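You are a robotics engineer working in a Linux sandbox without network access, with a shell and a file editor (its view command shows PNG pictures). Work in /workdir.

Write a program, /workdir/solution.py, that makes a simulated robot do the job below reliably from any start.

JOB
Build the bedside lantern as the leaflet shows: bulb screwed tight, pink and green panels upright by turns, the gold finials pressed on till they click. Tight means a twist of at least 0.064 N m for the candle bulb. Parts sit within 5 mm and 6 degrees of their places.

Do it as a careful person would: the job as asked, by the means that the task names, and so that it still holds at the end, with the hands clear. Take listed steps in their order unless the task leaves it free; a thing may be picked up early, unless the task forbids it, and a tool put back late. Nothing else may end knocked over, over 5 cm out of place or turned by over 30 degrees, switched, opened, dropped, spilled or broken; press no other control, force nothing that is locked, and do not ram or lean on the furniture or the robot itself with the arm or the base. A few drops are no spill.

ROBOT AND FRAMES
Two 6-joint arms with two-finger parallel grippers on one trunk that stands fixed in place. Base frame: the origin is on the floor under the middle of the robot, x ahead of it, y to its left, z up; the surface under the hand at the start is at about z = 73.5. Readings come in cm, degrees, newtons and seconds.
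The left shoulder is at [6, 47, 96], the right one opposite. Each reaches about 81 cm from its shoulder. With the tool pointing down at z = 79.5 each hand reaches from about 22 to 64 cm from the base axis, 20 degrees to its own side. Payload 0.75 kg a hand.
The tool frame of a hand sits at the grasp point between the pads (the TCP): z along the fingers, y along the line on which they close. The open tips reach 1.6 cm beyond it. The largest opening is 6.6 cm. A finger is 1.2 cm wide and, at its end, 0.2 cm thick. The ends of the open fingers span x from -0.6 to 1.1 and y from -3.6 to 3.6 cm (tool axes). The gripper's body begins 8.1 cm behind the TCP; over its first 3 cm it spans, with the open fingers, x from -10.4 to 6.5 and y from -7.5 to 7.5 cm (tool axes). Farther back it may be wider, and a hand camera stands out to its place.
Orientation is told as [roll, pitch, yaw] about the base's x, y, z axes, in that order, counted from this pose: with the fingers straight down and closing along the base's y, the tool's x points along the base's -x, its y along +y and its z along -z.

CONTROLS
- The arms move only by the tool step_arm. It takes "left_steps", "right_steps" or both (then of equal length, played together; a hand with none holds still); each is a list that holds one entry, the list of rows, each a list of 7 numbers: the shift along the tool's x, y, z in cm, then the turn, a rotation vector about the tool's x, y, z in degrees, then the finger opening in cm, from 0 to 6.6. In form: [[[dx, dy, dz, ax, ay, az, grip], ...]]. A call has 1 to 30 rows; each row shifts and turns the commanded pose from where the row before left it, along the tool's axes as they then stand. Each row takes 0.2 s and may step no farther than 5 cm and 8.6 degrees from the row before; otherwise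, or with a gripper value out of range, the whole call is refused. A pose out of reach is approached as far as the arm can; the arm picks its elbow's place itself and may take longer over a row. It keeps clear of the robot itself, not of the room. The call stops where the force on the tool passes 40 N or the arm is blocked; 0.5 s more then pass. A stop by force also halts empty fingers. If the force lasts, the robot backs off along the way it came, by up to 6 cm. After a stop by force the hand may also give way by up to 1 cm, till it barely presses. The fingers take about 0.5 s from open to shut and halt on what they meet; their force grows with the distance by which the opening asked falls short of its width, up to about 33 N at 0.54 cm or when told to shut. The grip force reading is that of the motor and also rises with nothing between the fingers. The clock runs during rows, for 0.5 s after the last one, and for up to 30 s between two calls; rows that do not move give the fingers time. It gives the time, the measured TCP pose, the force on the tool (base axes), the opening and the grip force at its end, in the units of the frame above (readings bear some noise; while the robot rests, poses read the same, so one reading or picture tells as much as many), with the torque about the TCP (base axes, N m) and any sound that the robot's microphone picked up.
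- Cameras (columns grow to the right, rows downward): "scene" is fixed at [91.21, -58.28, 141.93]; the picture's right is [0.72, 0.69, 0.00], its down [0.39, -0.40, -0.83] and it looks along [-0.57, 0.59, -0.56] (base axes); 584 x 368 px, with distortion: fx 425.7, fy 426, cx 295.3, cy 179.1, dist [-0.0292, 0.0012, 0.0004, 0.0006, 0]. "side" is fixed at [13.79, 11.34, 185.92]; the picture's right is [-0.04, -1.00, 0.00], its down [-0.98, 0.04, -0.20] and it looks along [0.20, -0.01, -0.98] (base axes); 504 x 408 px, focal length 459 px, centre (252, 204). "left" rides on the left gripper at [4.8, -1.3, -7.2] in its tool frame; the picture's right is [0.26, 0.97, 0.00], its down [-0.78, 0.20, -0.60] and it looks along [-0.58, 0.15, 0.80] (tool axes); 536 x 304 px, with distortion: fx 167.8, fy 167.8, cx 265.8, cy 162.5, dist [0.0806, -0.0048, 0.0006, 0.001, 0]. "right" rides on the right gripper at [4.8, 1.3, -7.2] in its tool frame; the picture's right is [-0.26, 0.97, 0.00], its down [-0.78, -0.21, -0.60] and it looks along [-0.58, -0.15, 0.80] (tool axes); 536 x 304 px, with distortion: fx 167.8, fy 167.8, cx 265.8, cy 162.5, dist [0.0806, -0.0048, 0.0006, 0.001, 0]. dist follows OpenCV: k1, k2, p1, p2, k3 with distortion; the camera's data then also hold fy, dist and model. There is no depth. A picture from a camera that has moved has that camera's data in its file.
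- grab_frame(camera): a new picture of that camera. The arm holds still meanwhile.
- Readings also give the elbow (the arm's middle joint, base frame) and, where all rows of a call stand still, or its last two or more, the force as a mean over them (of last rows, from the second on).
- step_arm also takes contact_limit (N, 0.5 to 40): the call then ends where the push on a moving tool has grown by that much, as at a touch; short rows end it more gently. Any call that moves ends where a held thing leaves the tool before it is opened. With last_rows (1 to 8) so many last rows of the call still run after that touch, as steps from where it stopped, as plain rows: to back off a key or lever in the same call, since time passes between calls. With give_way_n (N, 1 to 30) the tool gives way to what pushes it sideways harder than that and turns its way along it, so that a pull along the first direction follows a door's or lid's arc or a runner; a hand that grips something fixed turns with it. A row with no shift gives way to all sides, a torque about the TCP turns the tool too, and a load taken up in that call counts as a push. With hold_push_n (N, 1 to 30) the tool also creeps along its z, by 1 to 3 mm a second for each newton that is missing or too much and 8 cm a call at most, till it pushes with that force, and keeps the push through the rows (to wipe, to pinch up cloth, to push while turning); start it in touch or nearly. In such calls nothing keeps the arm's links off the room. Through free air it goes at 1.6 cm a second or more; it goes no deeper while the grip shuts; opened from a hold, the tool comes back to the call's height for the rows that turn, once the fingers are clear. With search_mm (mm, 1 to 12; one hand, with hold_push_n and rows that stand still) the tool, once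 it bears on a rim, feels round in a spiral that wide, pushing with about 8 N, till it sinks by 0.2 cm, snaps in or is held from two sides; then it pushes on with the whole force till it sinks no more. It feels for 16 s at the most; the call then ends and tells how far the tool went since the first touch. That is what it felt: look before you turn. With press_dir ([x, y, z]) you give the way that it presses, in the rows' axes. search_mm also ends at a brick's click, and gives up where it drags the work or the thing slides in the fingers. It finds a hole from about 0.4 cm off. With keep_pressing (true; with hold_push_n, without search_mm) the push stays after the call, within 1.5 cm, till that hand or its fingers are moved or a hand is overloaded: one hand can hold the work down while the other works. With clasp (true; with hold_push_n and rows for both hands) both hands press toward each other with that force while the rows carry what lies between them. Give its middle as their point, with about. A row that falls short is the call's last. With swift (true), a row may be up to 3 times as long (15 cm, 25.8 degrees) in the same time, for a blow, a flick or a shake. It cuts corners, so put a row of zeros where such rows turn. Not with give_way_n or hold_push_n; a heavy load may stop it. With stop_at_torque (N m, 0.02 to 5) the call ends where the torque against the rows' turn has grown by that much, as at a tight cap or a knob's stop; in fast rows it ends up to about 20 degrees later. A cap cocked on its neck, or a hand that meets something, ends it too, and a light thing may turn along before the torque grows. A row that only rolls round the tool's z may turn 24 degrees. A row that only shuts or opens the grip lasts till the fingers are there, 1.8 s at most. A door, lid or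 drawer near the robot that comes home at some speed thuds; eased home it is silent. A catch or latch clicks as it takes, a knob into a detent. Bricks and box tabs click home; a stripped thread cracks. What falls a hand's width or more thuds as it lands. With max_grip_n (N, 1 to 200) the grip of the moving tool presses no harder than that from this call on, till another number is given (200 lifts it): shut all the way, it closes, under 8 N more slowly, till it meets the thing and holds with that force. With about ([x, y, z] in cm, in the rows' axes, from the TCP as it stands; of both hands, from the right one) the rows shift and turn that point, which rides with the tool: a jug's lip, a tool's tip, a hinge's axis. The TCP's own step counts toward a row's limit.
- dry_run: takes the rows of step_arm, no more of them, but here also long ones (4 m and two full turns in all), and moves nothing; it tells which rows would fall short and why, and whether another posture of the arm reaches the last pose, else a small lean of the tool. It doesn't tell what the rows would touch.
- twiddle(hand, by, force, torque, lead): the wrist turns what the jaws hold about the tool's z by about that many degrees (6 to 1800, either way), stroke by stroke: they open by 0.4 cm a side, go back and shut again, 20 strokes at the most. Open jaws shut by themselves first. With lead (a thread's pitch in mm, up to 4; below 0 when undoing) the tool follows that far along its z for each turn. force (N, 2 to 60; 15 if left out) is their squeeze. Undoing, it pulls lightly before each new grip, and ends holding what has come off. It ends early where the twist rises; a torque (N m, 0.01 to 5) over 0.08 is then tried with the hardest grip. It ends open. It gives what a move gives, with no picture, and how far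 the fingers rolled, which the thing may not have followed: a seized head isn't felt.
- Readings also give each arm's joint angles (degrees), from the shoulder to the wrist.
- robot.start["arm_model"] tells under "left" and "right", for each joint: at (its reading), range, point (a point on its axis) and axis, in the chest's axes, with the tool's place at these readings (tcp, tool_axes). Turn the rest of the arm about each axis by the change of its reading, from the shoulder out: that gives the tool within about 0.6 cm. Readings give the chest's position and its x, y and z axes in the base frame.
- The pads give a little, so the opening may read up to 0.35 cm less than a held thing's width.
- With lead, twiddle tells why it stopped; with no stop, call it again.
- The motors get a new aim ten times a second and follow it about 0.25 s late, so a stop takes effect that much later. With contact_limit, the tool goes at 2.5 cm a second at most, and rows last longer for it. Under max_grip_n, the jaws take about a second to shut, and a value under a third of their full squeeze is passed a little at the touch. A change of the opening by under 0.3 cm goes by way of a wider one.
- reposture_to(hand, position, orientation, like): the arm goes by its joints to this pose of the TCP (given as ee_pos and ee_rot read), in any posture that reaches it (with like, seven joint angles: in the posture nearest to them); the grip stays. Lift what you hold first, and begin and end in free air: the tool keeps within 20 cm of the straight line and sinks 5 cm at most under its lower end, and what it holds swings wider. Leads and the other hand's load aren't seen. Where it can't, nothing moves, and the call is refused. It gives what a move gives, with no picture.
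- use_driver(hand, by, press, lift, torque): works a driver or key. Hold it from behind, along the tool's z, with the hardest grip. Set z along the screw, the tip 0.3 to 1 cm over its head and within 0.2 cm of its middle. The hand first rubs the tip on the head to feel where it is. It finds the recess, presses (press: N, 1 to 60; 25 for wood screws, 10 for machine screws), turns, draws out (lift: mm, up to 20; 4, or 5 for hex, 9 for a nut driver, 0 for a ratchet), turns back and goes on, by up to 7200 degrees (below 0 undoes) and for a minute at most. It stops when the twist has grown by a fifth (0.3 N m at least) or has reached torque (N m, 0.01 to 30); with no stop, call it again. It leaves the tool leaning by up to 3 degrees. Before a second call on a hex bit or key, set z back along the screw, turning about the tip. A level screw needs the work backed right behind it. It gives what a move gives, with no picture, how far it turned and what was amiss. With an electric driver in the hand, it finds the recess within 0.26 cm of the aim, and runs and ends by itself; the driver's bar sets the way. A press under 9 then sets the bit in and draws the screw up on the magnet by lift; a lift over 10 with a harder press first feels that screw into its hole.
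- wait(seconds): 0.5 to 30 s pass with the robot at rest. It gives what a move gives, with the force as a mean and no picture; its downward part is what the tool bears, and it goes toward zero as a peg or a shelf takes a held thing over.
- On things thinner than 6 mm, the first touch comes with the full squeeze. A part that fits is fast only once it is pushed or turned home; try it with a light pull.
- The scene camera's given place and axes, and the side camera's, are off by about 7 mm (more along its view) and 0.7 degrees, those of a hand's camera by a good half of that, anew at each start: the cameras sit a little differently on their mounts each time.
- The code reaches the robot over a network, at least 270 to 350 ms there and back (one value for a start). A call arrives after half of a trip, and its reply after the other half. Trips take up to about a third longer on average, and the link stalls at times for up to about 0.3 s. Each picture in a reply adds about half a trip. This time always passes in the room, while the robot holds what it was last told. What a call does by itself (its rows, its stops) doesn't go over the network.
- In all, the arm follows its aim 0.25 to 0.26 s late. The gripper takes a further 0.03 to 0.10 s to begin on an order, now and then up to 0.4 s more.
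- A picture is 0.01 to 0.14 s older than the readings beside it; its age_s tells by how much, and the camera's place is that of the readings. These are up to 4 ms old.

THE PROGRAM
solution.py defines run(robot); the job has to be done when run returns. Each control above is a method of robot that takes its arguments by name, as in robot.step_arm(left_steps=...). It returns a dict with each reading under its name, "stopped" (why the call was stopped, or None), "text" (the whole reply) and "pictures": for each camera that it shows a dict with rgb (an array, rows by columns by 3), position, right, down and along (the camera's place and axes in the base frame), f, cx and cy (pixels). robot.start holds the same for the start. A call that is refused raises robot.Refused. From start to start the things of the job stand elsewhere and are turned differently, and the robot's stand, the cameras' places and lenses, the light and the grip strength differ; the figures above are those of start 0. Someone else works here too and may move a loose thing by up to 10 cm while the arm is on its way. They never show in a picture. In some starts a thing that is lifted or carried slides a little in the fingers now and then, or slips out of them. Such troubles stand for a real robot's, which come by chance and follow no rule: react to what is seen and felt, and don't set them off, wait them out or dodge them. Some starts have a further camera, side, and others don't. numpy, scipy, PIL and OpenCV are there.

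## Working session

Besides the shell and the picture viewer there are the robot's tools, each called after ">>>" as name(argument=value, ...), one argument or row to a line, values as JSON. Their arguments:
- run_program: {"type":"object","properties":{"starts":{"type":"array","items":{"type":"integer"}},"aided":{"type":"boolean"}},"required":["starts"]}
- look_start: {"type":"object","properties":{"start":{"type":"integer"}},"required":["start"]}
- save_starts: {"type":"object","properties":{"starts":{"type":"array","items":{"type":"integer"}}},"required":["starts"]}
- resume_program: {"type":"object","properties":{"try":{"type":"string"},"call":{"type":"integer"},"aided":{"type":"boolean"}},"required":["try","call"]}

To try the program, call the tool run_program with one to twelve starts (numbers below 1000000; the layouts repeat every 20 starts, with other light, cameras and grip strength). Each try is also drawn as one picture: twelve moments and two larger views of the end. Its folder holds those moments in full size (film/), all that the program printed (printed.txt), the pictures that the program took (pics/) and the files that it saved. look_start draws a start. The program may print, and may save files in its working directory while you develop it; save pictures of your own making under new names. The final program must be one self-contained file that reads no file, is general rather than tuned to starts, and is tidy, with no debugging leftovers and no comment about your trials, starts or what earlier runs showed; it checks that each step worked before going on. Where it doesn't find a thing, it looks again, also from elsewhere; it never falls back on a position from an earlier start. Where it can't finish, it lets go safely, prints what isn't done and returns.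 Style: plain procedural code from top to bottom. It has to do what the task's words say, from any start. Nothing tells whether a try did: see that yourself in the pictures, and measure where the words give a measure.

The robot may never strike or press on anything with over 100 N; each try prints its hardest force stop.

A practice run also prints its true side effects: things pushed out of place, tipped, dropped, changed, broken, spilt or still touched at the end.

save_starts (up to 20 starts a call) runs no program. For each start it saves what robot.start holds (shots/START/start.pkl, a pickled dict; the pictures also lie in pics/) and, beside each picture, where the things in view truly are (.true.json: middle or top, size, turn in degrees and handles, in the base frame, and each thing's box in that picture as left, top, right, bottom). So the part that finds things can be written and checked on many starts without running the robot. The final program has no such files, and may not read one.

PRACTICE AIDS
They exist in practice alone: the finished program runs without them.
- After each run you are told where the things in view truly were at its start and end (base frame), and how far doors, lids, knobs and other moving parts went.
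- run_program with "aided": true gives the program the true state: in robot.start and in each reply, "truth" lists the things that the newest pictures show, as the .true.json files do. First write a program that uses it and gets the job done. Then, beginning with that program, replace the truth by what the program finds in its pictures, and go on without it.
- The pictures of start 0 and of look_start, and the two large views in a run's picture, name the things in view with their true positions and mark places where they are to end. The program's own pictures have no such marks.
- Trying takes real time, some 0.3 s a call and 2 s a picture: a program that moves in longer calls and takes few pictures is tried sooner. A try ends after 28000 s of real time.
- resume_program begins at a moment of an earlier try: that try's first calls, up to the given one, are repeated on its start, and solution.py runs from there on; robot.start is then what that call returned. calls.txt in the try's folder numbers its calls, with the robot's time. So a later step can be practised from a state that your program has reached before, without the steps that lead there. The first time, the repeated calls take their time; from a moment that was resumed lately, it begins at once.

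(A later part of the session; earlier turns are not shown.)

View /workdir/v/a.png

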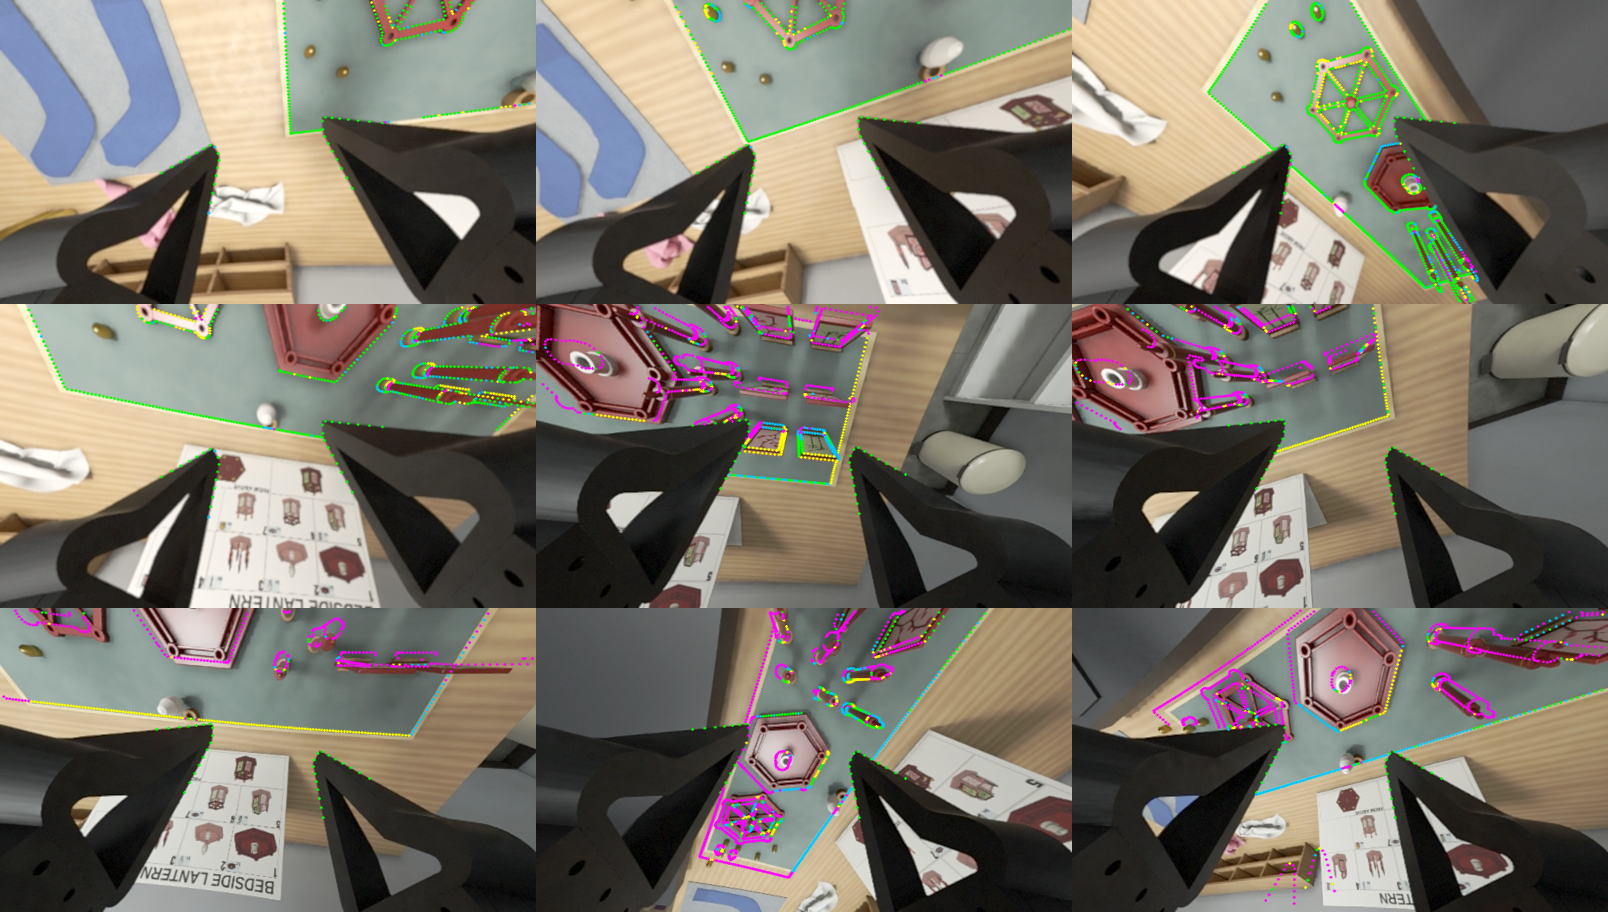

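```bash
cd /workdir && ls -la && wc -l src/*.py && cat mk.sh
```

```text
total 92708
drwxr-xr-x  8 agent agent     4096 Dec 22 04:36 .
drwxr-xr-x 22 root  root      4096 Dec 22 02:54 ..
-rw-r--r--  1 agent agent   254508 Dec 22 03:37 D.pkl
-rw-r--r--  1 agent agent     2245 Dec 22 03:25 ba.py
-rw-r--r--  1 agent agent     4467 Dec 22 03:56 dev.py
-rw-r--r--  1 agent agent     2042 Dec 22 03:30 e1.py
-rw-r--r--  1 agent agent     1581 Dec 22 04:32 e2.py
-rw-r--r--  1 agent agent     2029 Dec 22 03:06 ex2.py
-rw-r--r--  1 agent agent     2159 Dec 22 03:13 ex3.py
-rw-r--r--  1 agent agent      870 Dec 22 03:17 fg.py
-rw-r--r--  1 agent agent     3805 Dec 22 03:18 fg2.py
-rw-r--r--  1 agent agent      568 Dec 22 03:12 fr.py
-rw-r--r--  1 agent agent     1143 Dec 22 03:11 g1.pkl
-rw-r--r--  1 agent agent     3093 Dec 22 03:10 g1.py
-rw-r--r--  1 agent agent     1638 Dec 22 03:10 geo.py
-rw-r--r--  1 agent agent     2007 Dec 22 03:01 head0.py
-rw-r--r--  1 agent agent     1230 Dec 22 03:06 kin.py
-rwxr-xr-x  1 agent agent      482 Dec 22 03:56 mk.sh
-rw-r--r--  1 agent agent     2253 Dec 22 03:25 mod.py
-rw-r--r--  1 agent agent      492 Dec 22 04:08 ov.py
-rw-r--r--  1 agent agent     1788 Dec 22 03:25 par.pkl
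drwxr-xr-x  2 agent agent     4096 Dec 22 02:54 pics
-rw-r--r--  1 agent agent     2699 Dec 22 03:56 rec.py
drwxr-xr-x 20 agent agent     4096 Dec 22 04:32 runs
drwxr-xr-x 22 agent agent     4096 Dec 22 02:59 shots
-rw-r--r--  1 agent agent   226917 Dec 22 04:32 solution.py
drwxr-xr-x  2 agent agent     4096 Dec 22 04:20 src
drwxr-xr-x  3 agent agent     4096 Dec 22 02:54 start0
-rw-r--r--  1 agent agent     1135 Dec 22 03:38 t.py
-rw-r--r--  1 agent agent 94272960 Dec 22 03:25 t1.pkl
-rw-r--r--  1 agent agent     1170 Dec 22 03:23 t1.py
-rw-r--r--  1 agent agent     1297 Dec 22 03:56 t10.py
-rw-r--r--  1 agent agent      431 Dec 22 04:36 t11.py
-rw-r--r--  1 agent agent     1604 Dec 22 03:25 t2.py
-rw-r--r--  1 agent agent     1097 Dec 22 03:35 t3.py
-rw-r--r--  1 agent agent      455 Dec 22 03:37 t4.py
-rw-r--r--  1 agent agent      307 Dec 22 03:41 t5.py
-rw-r--r--  1 agent agent     1208 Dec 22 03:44 t6.py
-rw-r--r--  1 agent agent      985 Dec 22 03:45 t7.py
-rw-r--r--  1 agent agent      876 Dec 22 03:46 t8.py
-rw-r--r--  1 agent agent     1247 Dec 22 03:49 t9.py
-rw-r--r--  1 agent agent     2275 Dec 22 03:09 util.py
drwxr-xr-x  2 agent agent     4096 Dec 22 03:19 v
  108 src/p1.py
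   99 src/p2.py
  246 src/p3.py
  181 src/p4.py
  261 src/p5.py
  209 src/p6.py
  108 src/p7.py
 1212 total
#!/bin/bash
# dev build: ./mk.sh [exp.py|-] [run start call]   (with run/start/call: embeds that checkpoint for resume_program)
cd /workdir; X=$1; [ "$X" = "-" ] && X=; cat src/p[0-9].py $X rec.py > solution.py
[ -n "$2" ] && python - >> solution.py <<P
import pickle,base64,glob
cp=pickle.load(open(glob.glob('runs/%03d_start$3*'%int('$2'))[0]+'/cp.pkl','rb'))
print('RESUME = (%d, %r)'%($4,base64.b64encode(cp[$4])))
P
python -c "import ast;ast.parse(open('solution.py').read())"
```

```bash
cd /workdir && cat src/p1.py src/p2.py
```

```text
"""Builds the bedside lantern: bulb, posts, pink panels, green panels, crown, finials.

Lengths are in cm and poses are 4 x 4 matrices in the robot's base frame.  One Kalman filter
holds the poses of all things and the errors of the arms and cameras; every picture corrects it
by matching the outlines of solid models to the colour edges that it shows.
"""
import itertools

import cv2
import numpy as np
from scipy.spatial import ConvexHull
from scipy.spatial.transform import Rotation

# ---------------------------------------------------------------- poses

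X, Y, Z = np.eye(3)
DEG = np.pi / 180


def shift(x=0.0, y=0.0, z=0.0):
    pose = np.eye(4)
    pose[:3, 3] = x, y, z
    return pose


def turn(vector):
    """Pose that turns by a rotation vector given in radians."""
    pose = np.eye(4)
    pose[:3, :3] = cv2.Rodrigues(np.asarray(vector, float))[0]
    return pose


def spin(degrees):
    return turn(Z * degrees * DEG)


def pitch(degrees):
    return turn(Y * degrees * DEG)


def inverse(pose):
    return np.linalg.inv(pose)


def apply(pose, points):
    return np.asarray(points, float) @ pose[:3, :3].T + pose[:3, 3]


def rotation_of(pose):
    return Rotation.from_matrix(pose[:3, :3]).as_rotvec()


def heading(vector):
    return np.arctan2(vector[1], vector[0]) / DEG


def length(vectors):
    return np.linalg.norm(vectors, axis=-1)


def unit(vectors):
    return vectors / (length(vectors)[..., None] + 1e-12)


# ---------------------------------------------------------------- arms

SIDES = ("left", "right")
SIGN = {"left": -1, "right": 1}
SHOULDER = {"left": np.array([6.0, 47, 96]), "right": np.array([6.0, -47, 96])}
LINKS = np.array([[0, 0, 0], [5.955, 0, 30], [0, 0, 30], [0, 0, 0], [0, 0, 0], [0, 0, 20]])
LINK_MASS = np.array([0, 0.8, 0.7, 0, 0, 0.9])
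DOWN = np.diag([-1.0, 1, -1, 1])


def chain(side, angles):
    """Tool pose at these joint angles, each joint's twist, and the weight that turns each joint."""
    pose, axes, points = shift(*SHOULDER[side]), [], []
    for angle, axis, link in zip(angles, [Z * SIGN[side], Y, Y, Z * SIGN[side], Y, Z * SIGN[side]], LINKS):
        axes.append(pose[:3, :3] @ axis)
        points.append(pose[:3, 3])
        pose = pose @ turn(axis * angle) @ shift(*link)
    axes, points = np.array(axes), np.array(points)
    middles = (points + np.vstack([points[1:], pose[:3, 3]])) / 2
    levers = np.array([LINK_MASS[k:] @ (middles[k:] - points[k]) for k in range(6)])
    load = (np.cross(levers, -Z) * axes).sum(1) / 100
    return pose, np.hstack([np.cross(points, axes), axes]).T, load


def joints_for(side, pose):
    """Joint angles that put the tool at this pose, elbow up."""
    upper, fore, bend = length(LINKS[1]), LINKS[2, 2], np.arctan2(LINKS[1, 0], LINKS[1, 2])
    wrist = apply(pose, -LINKS[5]) - SHOULDER[side]
    reach = length(wrist)
    rise = np.arccos(np.clip((upper ** 2 + reach ** 2 - fore ** 2) / (2 * upper * reach), -1, 1))
    elbow = np.arccos(np.clip((reach ** 2 - upper ** 2 - fore ** 2) / (2 * upper * fore), -1, 1)) + bend
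    waist, lift = heading(wrist) * DEG, np.arccos(wrist[2] / reach) - rise - bend
    rest = (turn(Z * waist) @ turn(Y * (lift + elbow))).T @ pose
    roll, twist = np.arctan2(rest[1, 2], rest[0, 2]), np.arctan2(rest[2, 1], -rest[2, 0])
    sign = SIGN[side]
    return np.array([sign * waist, lift, elbow, sign * roll, np.arccos(np.clip(rest[2, 2], -1, 1)), sign * twist])


def read_pose(reply, side):
    pose = shift(*reply[side + "_ee_pos"])
    pose[:3, :3] = Rotation.from_euler("xyz", reply[side + "_ee_rot"], degrees=True).as_matrix()
    return pose @ DOWN


# ---------------------------------------------------------------- shapes

COLOURS = {"red": (115, 25, 22), "teal": (85, 100, 93), "wood": (175, 135, 80), "cream": (195, 170, 110),
           "gold": (115, 85, 20), "white": (140, 135, 127), "pink": (150, 110, 108), "green": (120, 125, 75),
           "steel": (80, 88, 82), "black": (12, 12, 11), "other": (110, 105, 95)}
COLOUR_INDEX = {name: k for k, name in enumerate(COLOURS)}
CHROMA = np.array([[1, -1, 0], [0, 1, -1], [0.12, 0.12, 0.12]], np.float32)
PALETTE = np.array(list(COLOURS.values()), np.float32) @ CHROMA.T

PANELS = ("pink", "green")
MAT_TOP = 74.4
MAT_HALF = np.array([15.1, 42.6])
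RING = 8.0
CORNERS = [spin(60 * k) @ shift(RING) for k in range(6)]
SLOTS = [spin(60 * k + 30) @ shift(RING * np.cos(30 * DEG)) @ spin(90) for k in range(6)]


def solid(colour, points, traced=True):
    """A convex piece: its faces, and samples of its edges with the normals of the two faces at each."""
    hull = ConvexHull(points)
    samples = []
    for face, (corners, neighbours) in enumerate(zip(hull.simplices, hull.neighbors)):
        for k, other in enumerate(neighbours):
            normals = hull.equations[[face, other], :3]
            if face < other and normals[0] @ normals[1] < 0.99999:
                start, end = points[np.delete(corners, k)]
                count = int(length(end - start) / 0.6) + 1
                step = (end - start) / count
                along = start + (np.arange(count)[:, None] + 0.5) * step
                samples.append(np.hstack([along, np.tile([*step, *normals.ravel()], (count, 1))]))
    return {"colour": COLOUR_INDEX[colour], "faces": np.unique(hull.equations.round(6), axis=0),
            "edges": np.vstack(samples) if traced else np.zeros((0, 12)), "points": points,
            "cloud": np.vstack([points, np.vstack(samples)[:, :3]])}


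def lathe(colour, profile, at=np.eye(4), sides=20, traced=True):
    angles = np.arange(sides) * 2 * np.pi / sides
    points = [[radius * np.cos(a), radius * np.sin(a), z] for radius, z in profile for a in angles]
    return solid(colour, apply(at, points), traced)


def block(colour, half_x, half_y, low, high, at=np.eye(4), traced=True):
    corners = list(itertools.product((-half_x, half_x), (-half_y, half_y), (low, high)))
    return solid(colour, apply(at, corners), traced)


def finger(sign):
    """A finger, with its pad in the plane y = 0."""
    tip = np.array([[0.682, 0.06, 1.835], [-0.262, 0.002, 1.667], [1.441, 1.781, -2], [-1.591, 0.373, -2],
                    [1.441, 0.373, -2], [-0.8, 1.781, -2]])
    root = np.array([[x, y, z] for x in (-1.8, 1.7) for y, z in ((0.5, -2), (1.8, -2), (2.7, -3), (3.4, -6), (0.5, -6))])
    return [solid("black", tip * [1, sign, 1]), solid("black", root * [1, sign, 1], False)]


def panel(colour):
    return [block("red", 2.93, 0.21, 0, 13.5),
            *[block(colour, 2.5, 0.005, 1.2, 12.9, shift(0, y)) for y in (-0.21, 0.21)]]


def shape(solids):
    points = np.vstack([piece["points"] for piece in solids])
    cloud = np.vstack([piece["cloud"] for piece in solids])
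    cloud = cloud[np.unique((cloud / 0.5).round(), axis=0, return_index=True)[1]]
    return {"solids": solids, "edges": np.vstack([piece["edges"] for piece in solids]),
            "piece": np.concatenate([np.full(len(piece["edges"]), k) for k, piece in enumerate(solids)]),
            "points": points, "cloud": cloud, "low": points.min(0), "high": points.max(0)}


SHAPES = {kind: shape(solids) for kind, solids in {
    "mat": [block("teal", *MAT_HALF, -0.01, 0), block("cream", *(MAT_HALF + 1), -0.3, -0.01, traced=False),
            block("wood", *(MAT_HALF + [3, 15]), -2, -0.3, traced=False)],
    "base": [lathe("red", [(10.33, 0), (10.33, 1.86), (10.17, 2)], sides=6),
             lathe("white", [(1.34, 2), (1.34, 5.4)]), lathe("white", [(1.61, 2), (1.61, 3.3)]),
             *[lathe("red", [(0.92, 2), (0.92, 3.97)], corner) for corner in CORNERS],
             *[block("red", 3.1, 0.8, 2, 3.4, slot) for slot in SLOTS]],
    "crown": [*[lathe("red", [(1.08, 0.6), (1.08, 1.08)], corner) for corner in CORNERS],
              *[block("red", 3.6, 0.64, 0.85, 0.92, slot) for slot in SLOTS],
              *[block("red", 7.5, 0.33, 0.68, 0.78, spin(60 * k)) for k in range(3)],
              lathe("red", [(1.2, 0), (1.2, 1.1)]), lathe("red", [(0.8, 1), (0.8, 3)]),
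              lathe("red", [(1.19, 3.1), (1.19, 3.3), (0.5, 3.97)])],
    "post": [lathe("red", [(0.42, 0), (0.42, 2)]), lathe("red", [(0.7, 1.96), (0.7, 13.76)]),
             lathe("red", [(0.32, 13.5), (0.32, 15.63), (0.08, 16.06)]),
             lathe("gold", [(0.73, 2.7), (0.73, 3.05)]), lathe("gold", [(0.73, 12.65), (0.73, 13.03)])],
    "cup": [lathe("wood", [(1.06, 0), (1.06, 1.6)])],
    "pink": panel("pink"),
    "green": panel("green"),
    "stand": [block("wood", 2.47, 0.86, 0, 1.32)],
    "finial": [lathe("gold", [(0.81, 0), (0.81, 1.3)]), lathe("gold", [(0.89, 1.28), (0.66, 1.72), (0.08, 2.3)])],
    "bulb": [lathe("steel", [(0.62, 0), (0.62, 2.2)]),
             lathe("white", [(0.97, 2.2), (1.77, 4.2), (1.77, 5.8), (0.81, 8.2), (0.1, 8.85)])],
    "ring": [lathe("wood", [(1.45, 0), (1.45, 1.4)])],
    "hand": [block("black", 2.6, 7.5, -12, -8.1), block("black", 3.2, 3.2, -24, -12),
             block("black", 2.2, 2.8, -11, -7, shift(4.4)), block("black", 4.2, 2.6, -16, -9, shift(-6.3))],
    "forearm": [block("black", 3, 3, -30, 2)],
    "finger-": finger(-1),
    "finger+": finger(1),
}.items()}
```

```bash
cd /workdir && cat src/p3.py src/p4.py
```

```text
# ---------------------------------------------------------------- what is known

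STATE_SIZE = 6 * 56
PLAY = np.array([0.06, 0.06, 0.06, 0.1, 0.1, 0.1])     # degrees of error that come and go in each joint
FADE = 10                                              # degrees of travel over which they change
known = {}      # the filter: "mean" and "cov" of the corrections to all poses
things = {}     # name -> kind, parent, pose in the parent, and place in the filter
arms = {}       # side -> joint readings, commanded pose, opening and what the hand holds


def declare(name, spread, kind=None, parent=None, pose=np.eye(4), pivot=None):
    """Enters a thing into the filter, or enters it anew.

    The spread tells how unsure its pose is, along and about the parent's axes: 3 x cm, 3 x degrees."""
    taken = {thing["slot"].start for other, thing in things.items() if other != name}
    first = min(set(range(0, STATE_SIZE, 6)) - taken)
    slot, pivot = slice(first, first + 6), pose[:3, 3] if pivot is None else pivot
    things[name] = {"kind": kind, "parent": parent, "pivot": pivot, "pose": shift(*-pivot) @ pose, "slot": slot}
    known["mean"][slot] = known["cov"][slot] = known["cov"][:, slot] = 0
    loosen(name, spread)


def loosen(name, spread):
    slot = things[name]["slot"]
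    known["cov"][slot, slot] += np.diag(spread) ** 2


def joint_errors(side, load):
    offset, flex, play = (known["mean"][things[f"{side} {what}"]["slot"]] for what in ("offset", "flex", "play"))
    return (offset + flex * load + play) * DEG


def locate(name):
    """True pose of a thing or hand, and how its twist follows from the filter's state."""
    if name is None:
        return np.eye(4), np.zeros((6, STATE_SIZE))
    if name in SIDES:
        angles = arms[name]["angles"]
        load = chain(name, angles)[2]
        pose, twists, _ = chain(name, angles + joint_errors(name, load))
        jacobian = np.zeros((6, STATE_SIZE))
        for what, gain in (("offset", 1), ("flex", load), ("play", 1)):
            jacobian[:, things[f"{name} {what}"]["slot"]] = twists * gain * DEG
        return pose, jacobian
    thing = things[name]
    pose, jacobian = locate(thing["parent"])
    change = known["mean"][thing["slot"]]
    pose = pose @ shift(*thing["pivot"] + change[:3])
    axes = pose[:3, :3]
    jacobian[:, thing["slot"]] = np.block([[axes, np.cross(pose[:3, 3], axes.T).T * DEG], [0 * axes, axes * DEG]])
    return pose @ turn(change[3:] * DEG) @ thing["pose"], jacobian


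def pose_of(name):
    return locate(name)[0]


def bodies():
    return [name for name, thing in things.items() if thing["kind"]]


def carrier(name):
    """The hand that a thing rides on, if any."""
    parent = things[name]["parent"]
    return parent if parent in SIDES or parent is None else carrier(parent)


# ---------------------------------------------------------------- pictures

def camera_pose(picture):
    pose = shift(*picture["position"])
    pose[:3, :3] = np.transpose([picture["right"], picture["down"], picture["along"]])
    return pose


def project(picture, eye, points):
    """Pixels of these points, and which of them lie in the picture."""
    local = apply(inverse(eye), points)
    depth = np.maximum(local[..., 2], 1e-3)
    x, y = np.clip(local[..., 0] / depth, -2.2, 2.2), np.clip(local[..., 1] / depth, -2.2, 2.2)
    k1, k2, p1, p2, _ = picture["dist"] if picture.get("dist") is not None else np.zeros(5)
    r2 = x * x + y * y
    gain = 1 + k1 * r2 + k2 * r2 * r2
    u = picture["f"] * (x * gain + 2 * p1 * x * y + p2 * (r2 + 2 * x * x)) + picture["cx"]
    v = picture.get("fy", picture["f"]) * (y * gain + p1 * (r2 + 2 * y * y) + 2 * p2 * x * y) + picture["cy"]
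    height, width = picture["rgb"].shape[:2]
    inside = (local[..., 2] > 1) & (u > 2) & (u < width - 3) & (v > 2) & (v < height - 3)
    return np.stack([u, v], -1).astype(np.float32), inside


def sample(image, pixels):
    return cv2.remap(image, pixels[..., 0], pixels[..., 1], cv2.INTER_CUBIC, borderMode=cv2.BORDER_REPLICATE)


def cast(origin, targets, poses):
    """For rays from origin through targets: where each first meets a body (1 at the target), and its colour."""
    nearest = np.full(len(targets), np.inf)
    colour = np.full(len(targets), COLOUR_INDEX["other"])
    for name, pose in poses.items():
        model = SHAPES[things[name]["kind"]]
        start = apply(inverse(pose), origin)
        rays = (targets - origin) @ pose[:3, :3] + 1e-12
        ends = (model["low"] - start) / rays, (model["high"] - start) / rays
        close = np.flatnonzero(np.minimum(*ends).max(1) <= np.maximum(*ends).min(1))
        for piece in model["solids"] if len(close) else ():
            slope = rays[close] @ piece["faces"][:, :3].T + 1e-12
            reach = -(piece["faces"] @ [*start, 1]) / slope
            enter, leave = np.where(slope < 0, reach, -np.inf).max(1), np.where(slope > 0, reach, np.inf).min(1)
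            hit = (enter < leave) & (enter > 0) & (enter < nearest[close])
            nearest[close[hit]], colour[close[hit]] = enter[hit], piece["colour"]
    return nearest, colour


def outlines(picture, eye, names):
    """Samples of the outlines that the named bodies should show, with the colour step across each."""
    poses = {name: pose_of(name) for name in bodies()}
    origin, columns = eye[:3, 3], []
    for k, name in enumerate(names):
        model, pose = SHAPES[things[name]["kind"]], poses[name]
        point, step, first, second = np.split(model["edges"], 4, axis=1)
        ray = point - apply(inverse(pose), origin)
        rim = (ray * first).sum(1) * (ray * second).sum(1) < 0
        rim[rim] = project(picture, eye, apply(pose, point[rim]))[1]
        across = np.cross(step[rim], unit(ray[rim]))
        normal = unit(across * np.sign((across * (first + second)[rim]).sum(1))[:, None])
        colour = np.array([piece["colour"] for piece in model["solids"]])[model["piece"][rim]]
        columns.append((np.full(rim.sum(), k), point[rim], normal, length(across), colour,
                        apply(pose, point[rim]), normal @ pose[:3, :3].T))
    owner, point, normal, span, colour, world, outward = (np.concatenate(column) for column in zip(*columns))
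    pixel = 0.01 / (length(project(picture, eye, world + 0.01 * outward)[0] - project(picture, eye, world)[0]) + 1e-6)
    probes = world + np.array([-0.8, 0.8, -2.4, 2.4])[:, None, None] * outward * pixel[:, None]
    depth, seen = (result.reshape(4, -1) for result in cast(origin, probes.reshape(-1, 3), poses))
    behind = (depth - 1) * length(world - origin)
    step = PALETTE[seen[0]] - PALETTE[seen[1]]
    keep = (seen[0] == colour) & (behind[0] > -1.5) & (behind[1] > -0.6) & (length(step) > 22)
    weight = np.minimum(span / pixel, 4) / 4 * np.where((seen[0] == seen[2]) & (seen[1] == seen[3]), 1, 0.25)
    edges = {"owner": owner, "point": point, "normal": normal, "pixel": pixel, "weight": weight,
             "step": step / (length(step)[:, None] ** 2 + 1e-6), "inner": seen[0], "outer": seen[1]}
    return {key: value[keep] for key, value in edges.items()}


def place_edges(edges, names, camera):
    """The samples as they now lie, and how a change of the state would shift each across its outline."""
    eye, eye_jacobian = locate(camera)
    poses, jacobians = (np.array(column) for column in zip(*map(locate, names)))
    poses = poses[edges["owner"]]
    world = np.einsum("nij,nj->ni", poses[:, :3, :3], edges["point"]) + poses[:, :3, 3]
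    outward = np.einsum("nij,nj->ni", poses[:, :3, :3], edges["normal"])
    levers = np.hstack([outward, np.cross(world, outward)]) / edges["pixel"][:, None]
    rows = np.zeros((len(world), STATE_SIZE))
    for k, jacobian in enumerate(jacobians):
        rows[edges["owner"] == k] = levers[edges["owner"] == k] @ (jacobian - eye_jacobian)
    return eye, world, outward * edges["pixel"][:, None], rows


def seek_edges(picture, eye, world, outward, step, radius):
    """How many pixels outward of each sample its colour step lies, and whether there is one."""
    offsets = np.linspace(-1, 1, 33) * radius[:, None]
    half = np.maximum(0.8, radius / 12)[:, None]
    inner, outer = (sample(picture["chroma"], project(picture, eye, world[:, None] + at[..., None] * outward[:, None])[0])
                    for at in (offsets - half, offsets + half))
    response = np.einsum("nsc,nc->ns", inner - outer, step)
    peaks = np.zeros_like(response)
    peaks[:, 1:-1] = response[:, 1:-1] * (response[:, 1:-1] >= np.maximum(response[:, :-2], response[:, 2:]))
    peaks /= 0.25 + np.maximum(inner[..., 2], outer[..., 2]) / 48
    best = np.argmax(np.minimum(peaks, 0.3 + 0.2 * peaks) * np.exp(-0.7 * np.linspace(-1, 1, 33) ** 2), 1)
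    index = np.arange(len(world))
    return offsets[index, best], peaks[index, best] > 0.1


def correct(picture, camera, names):
    """Corrects the filter by a picture, seeking the outlines widely at first and then ever more narrowly."""
    prior, cov = known["mean"].copy(), known["cov"]
    drift = np.inf
    for scale in (2.5, 1.6, 1.0, 0.6, 0.35, 0.2, 0, 0, 0):
        if drift > 1.5:
            edges, drift = outlines(picture, pose_of(camera), names), 0
        if len(edges["owner"]) == 0:
            return {}
        eye, world, outward, rows = place_edges(edges, names, camera)
        used = np.flatnonzero(abs(rows).sum(0) * np.diag(cov) > 0)
        rows, gain = rows[:, used], cov[:, used]
        radius = np.clip(scale * np.sqrt(abs((rows @ gain[used]) * rows).sum(1)), 2.5, 36)
        offset, found = seek_edges(picture, eye, world, outward, edges["step"], radius)
        target, miss = offset + rows @ (known["mean"] - prior)[used], offset
        for softness in (0.6, 0.35, 0.25):
            weight = found * edges["weight"] / ((softness * radius) ** 2 + miss ** 2) / 2
            information = rows.T @ (rows * weight[:, None])
            mix = gain @ np.linalg.inv(np.eye(len(used)) + information @ gain[used])
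            change = mix @ (rows.T @ (weight * target))
            miss = target - rows @ change[used]
        known["mean"] = prior + change
        moved = np.percentile(abs(miss - offset), 99)
        drift += moved
        if radius.max() == 2.5 and moved < 0.25:
            break
    cov = cov - mix @ information @ gain.T
    known["cov"] = (cov + cov.T) / 2
    good = edges["weight"] * found * (abs(miss) < 1.2)
    due, met = (np.bincount(edges["owner"], amount, len(names)) for amount in (edges["weight"], good))
    return {name: (due[k], met[k] / due[k]) for k, name in enumerate(names) if due[k] > 0}


def prepare(picture, camera):
    """Adds the colour differences to a picture."""
    rgb = cv2.GaussianBlur(picture["rgb"].astype(np.float32), (0, 0), 0.5)
    return {**picture, "camera": camera, "chroma": rgb @ CHROMA.T}


def take_readings(reply):
    for side in SIDES:
        arm = arms[side]
        arm["read"] = read_pose(reply, side)
        arm["opening"] = reply[side + "_opening"]
        arm["force"] = np.array(reply[side + "_contact_force"])
        set_angles(side, joints_for(side, arm["read"]))
        for sign, mark in ((-1, "-"), (1, "+")):
            things[f"{side} finger{mark}"]["pivot"] = Y * sign * arm["opening"] / 2


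def set_angles(side, angles):
    """Takes new joint readings; the play that was measured in the joints fades as they move."""
    arm, slot = arms[side], things[side + " play"]["slot"]
    kept = np.exp(-abs(angles - arm.get("angles", angles)).max() / (FADE * DEG))
    arm["angles"] = angles
    known["mean"][slot] *= kept
    known["cov"][slot] *= kept
    known["cov"][:, slot] *= kept
    loosen(side + " play", PLAY * np.sqrt(1 - kept ** 2))


def set_up(start):
    things.clear()
    known.update(mean=np.zeros(STATE_SIZE), cov=np.zeros((STATE_SIZE, STATE_SIZE)))
    for side in SIDES:
        mount = inverse(read_pose(start, side)) @ camera_pose(start["pictures"][side])
        arms[side] = {"mount": mount, "held": None, "grip": 6.6, "way": np.ones(6), "trim": np.zeros((2, 6)), "aim": None}
        declare(side + " offset", [0.6, 0.6, 0.8, 2, 2, 3])
        declare(side + " flex", [0, 0.2, 0.2, 0.5, 0.5, 0])
        declare(side + " play", PLAY)
        declare(side + " camera", [0.35, 0.35, 0.6, 0.4, 0.4, 0.4], parent=side, pose=mount)
        for mark in "-+":
            declare(f"{side} finger{mark}", [0, 0.02, 0, 0, 0, 0], "finger" + mark, side)
    take_readings(start)


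# ---------------------------------------------------------------- finding things

CELL = 0.4
GRID = np.stack(np.meshgrid(np.arange(6, 84, CELL), np.arange(-80, 80, CELL), indexing="ij"), -1)


def ring_of(radius, z, count=8, phase=0):
    angles = phase * DEG + np.arange(count) * 2 * np.pi / count
    return np.stack([radius * np.cos(angles), radius * np.sin(angles), np.full(count, z)], 1)


def frame_of(margin):
    half_x, half_y = MAT_HALF + margin
    return np.array([[sign * half_x, y, 0] for sign in (-1, 1) for y in np.linspace(-40, 40, 14)]
                    + [[x, sign * half_y, 0] for sign in (-1, 1) for x in np.linspace(-13, 13, 9)])


def paper_probes(colour):
    face = np.array([[x, 0, z] for x in (-1.8, 0, 1.8) for z in (3, 6, 9, 12)])
    rim = np.array([[x, 0, z] for x in (-2.7, 2.7) for z in (3, 6, 9, 12)] + [[x, 0, 13.2] for x in (-2, 0, 2)])
    return [(colour, 1, face), ("red", 0.5, rim), ("red", -0.5, rim * [1.45, 1, 1])]


# For each kind: a colour, whether it is due (+) or not (-), and the points where that holds.
PROBES = {
    "mat": [("teal", 0.5, frame_of(-0.6)), ("teal", 0.5, frame_of(-2)),
            ("teal", -0.5, frame_of(0.6)), ("teal", -0.5, frame_of(2))],
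    "base": [("red", 0.5, ring_of(9.6, 2, 6)), ("red", 0.5, ring_of(4.5, 2, 6)), ("red", -0.5, ring_of(10, 2, 6, 30)),
             ("white", 0.5, ring_of(1, 5))],
    "crown": [("red", 0.5, ring_of(8.5, 1, 6)), ("red", 0.5, ring_of(6.9, 1, 6, 30)),
              ("red", -0.5, ring_of(4.4, 1, 6, 30)), ("red", -0.5, ring_of(8.6, 1, 6, 30))],
    "pink": paper_probes("pink"),
    "green": paper_probes("green"),
    "post": [("red", 1, np.array([[0, 0, z] for z in (4, 6, 8, 10, 12)])),
             ("red", -0.7, np.vstack([ring_of(1.6, z) for z in (4, 8, 12)]))],
    "bulb": [("white", 1, np.vstack([ring_of(0.7, z, 4) for z in (4.5, 6, 7.5)])),
             ("white", -1, np.vstack([ring_of(3.2, z) for z in (4.5, 6)]))],
    "ring": [("wood", 1, ring_of(1.1, 1.5)), ("wood", -0.6, ring_of(0.2, 1.5, 3)), ("wood", -0.4, ring_of(2.2, 1.5))],
    "finial": [("gold", 1, np.vstack([ring_of(0.4, z, 4) for z in (0.5, 1.5)])), ("gold", -1, ring_of(1.9, 1))],
}


def turned(first, last, step, pose=np.eye(4)):
    return [spin(angle) @ pose for angle in np.arange(first, last, step)]


# For each kind, the ways in which it may rest on the table.
RESTS = {"base": [turned(0, 60, 4)], "crown": [turned(0, 60, 4)], "bulb": [[np.eye(4)]], "ring": [[np.eye(4)]],
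         "post": [[np.eye(4)]], "pink": [turned(0, 180, 10)], "green": [turned(0, 180, 10)],
         "finial": [[np.eye(4)], turned(0, 360, 20, shift(-1.1, 0, 0.85) @ pitch(90))]}


def ramp(value, low, high):
    return np.clip((value - low) / (high - low), 0, 1)


def colour_map(picture, colour):
    """How surely each pixel has this colour."""
    warm, yellow, light = np.moveaxis(picture["chroma"], -1, 0)
    total = light / CHROMA[2, 0] + 30
    warm, yellow = warm / total, yellow / total
    if colour == "teal":
        return ramp(warm, -0.005, -0.025) * ramp(yellow, 0.1, 0.07)
    if colour == "red":
        return ramp(warm - 1.2 * yellow, 0.015, 0.05)
    if colour == "pink":
        return ramp(warm - 1.2 * yellow, 0.015, 0.05) * ramp(warm, 0.26, 0.18)
    if colour == "green":
        return ramp(yellow, 0.06, 0.09) * ramp(warm, 0.035, 0.015)
    if colour == "white":
        return ramp(abs(warm), 0.04, 0.02) * ramp(yellow, 0.07, 0.045) * ramp(total, 300, 420)
    if colour == "wood":
        return ramp(yellow, 0.08, 0.11) * ramp(warm, 0.05, 0.08) * ramp(warm, 0.25, 0.2)
    return ramp(yellow - 0.5 * warm, 0.09, 0.14) * ramp(warm, -0.02, 0.02)


def recall(picture):
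    """Sets the arm that took a picture as it then stood, and notes where its camera was."""
    side, picture["eye"] = picture["camera"], camera_pose(picture)
    if side in SIDES:
        set_angles(side, joints_for(side, picture["eye"] @ inverse(arms[side]["mount"])))
        picture["eye"] = pose_of(side + " camera")


def unexplained(picture):
    """Mask of the pixels that show neither a known body nor the black robot."""
    recall(picture)
    mask = (picture["chroma"][..., 2] > 8).astype(np.float32)
    for name in bodies():
        for piece in SHAPES[things[name]["kind"]]["solids"] if name != "mat" else ():
            pixels, inside = project(picture, picture["eye"], apply(pose_of(name), piece["points"]))
            if inside.any():
                cv2.fillConvexPoly(mask, cv2.convexHull(pixels.round().astype(np.int32)), 0)
    return cv2.erode(mask, np.ones((3, 3)))


def score_map(kind, pictures, rests):
    """For each cell of the table: how well the colours agree with this kind there, and in which of these poses."""
    masks = [unexplained(picture) for picture in pictures]
    colours = {colour for colour, _, _ in PROBES[kind]}
    maps = [{colour: np.dstack([colour_map(picture, colour) * mask, mask]) for colour in colours}
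            for picture, mask in zip(pictures, masks)]
    layers, scores = {}, []
    for rest in rests:
        score = np.zeros(GRID.shape[:2], np.float32)
        for colour, weight, points in PROBES[kind]:
            for x, y, z in apply(rest, points):
                level = round(2 * z) / 2
                if (colour, level) not in layers:
                    plane = np.dstack([GRID, np.full(GRID.shape[:2], MAT_TOP + level)])
                    total = np.array([0.1, 0.6], np.float32)
                    for picture, images in zip(pictures, maps):
                        pixels, inside = project(picture, picture["eye"], plane)
                        total = total + np.clip(sample(images[colour], pixels), 0, 1) * inside[..., None]
                    layers[colour, level] = total[..., 0] / total[..., 1]
                score += weight / len(points) * np.roll(layers[colour, level], (-round(x / CELL), -round(y / CELL)), (0, 1))
        scores.append(score)
    return np.max(scores, 0), np.argmax(scores, 0)


def proposals(kind, pictures, rests):
    """Scores and poses of things of this kind that the pictures may show, the likeliest first."""
    score, choice = score_map(kind, pictures, rests)
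    if "mat" in things:
        on_mat = (GRID - pose_of("mat")[:2, 3]) @ pose_of("mat")[:2, :2]
        score[(abs(on_mat) > MAT_HALF + [10, 22]).any(2)] = 0
    while score.max() > 0.2:
        cell = np.unravel_index(np.argmax(score), score.shape)
        yield score[cell], shift(*GRID[cell], MAT_TOP) @ rests[choice[cell]]
        score[length(GRID - GRID[cell]) < max(2.0, SHAPES[kind]["high"][0])] = 0


def learn_from(picture, names=None):
    side = picture["camera"]
    recall(picture)
    names = [name for name in names or bodies() if "finger" not in name or carrier(name) == side]
    return correct(picture, side + " camera", names)


def snapshot():
    return known["mean"].copy(), known["cov"].copy(), dict(things)


def go_back(saved):
    known["mean"], known["cov"] = saved[0].copy(), saved[1].copy()
    things.clear()
    things.update(saved[2])


def fit(name, pictures):
    """Fits a thing to the pictures, and gives the share of its outline that they then show."""
    for picture in pictures:
        learn_from(picture, [name])
    fitted = snapshot()
    due, share = np.transpose([learn_from(picture, [name]).get(name, (0, 0)) for picture in pictures])
    go_back(fitted)
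    return due @ share / (due.sum() + 5)


def find(name, pictures):
    """Enters a thing where the pictures show one of its kind that isn't yet known.  Tells whether they do."""
    kind, before, angles = name.split()[0], snapshot(), {side: arms[side]["angles"] for side in SIDES}
    best, result = 0.55, None
    for rests in RESTS[kind]:
        go_back(before)
        for _, pose in itertools.islice(proposals(kind, pictures, rests), 6):
            off_mat = (abs(apply(inverse(pose_of("mat")), pose[:3, 3])[:2]) > MAT_HALF).any()
            declare(name, [0.4, 0.4, 0.3 * off_mat, 0, 0, 5 * (len(rests) > 1)], kind, None, pose)
            share = fit(name, pictures)
            note("find", name, _, share, pose_of(name)[:3, 3], len(rests))
            if share > best:
                best, result = share, snapshot()
            go_back(before)
            if share > 0.55:
                break
    go_back(result or before)
    for side in SIDES:
        set_angles(side, angles[side])
    return result is not None
```

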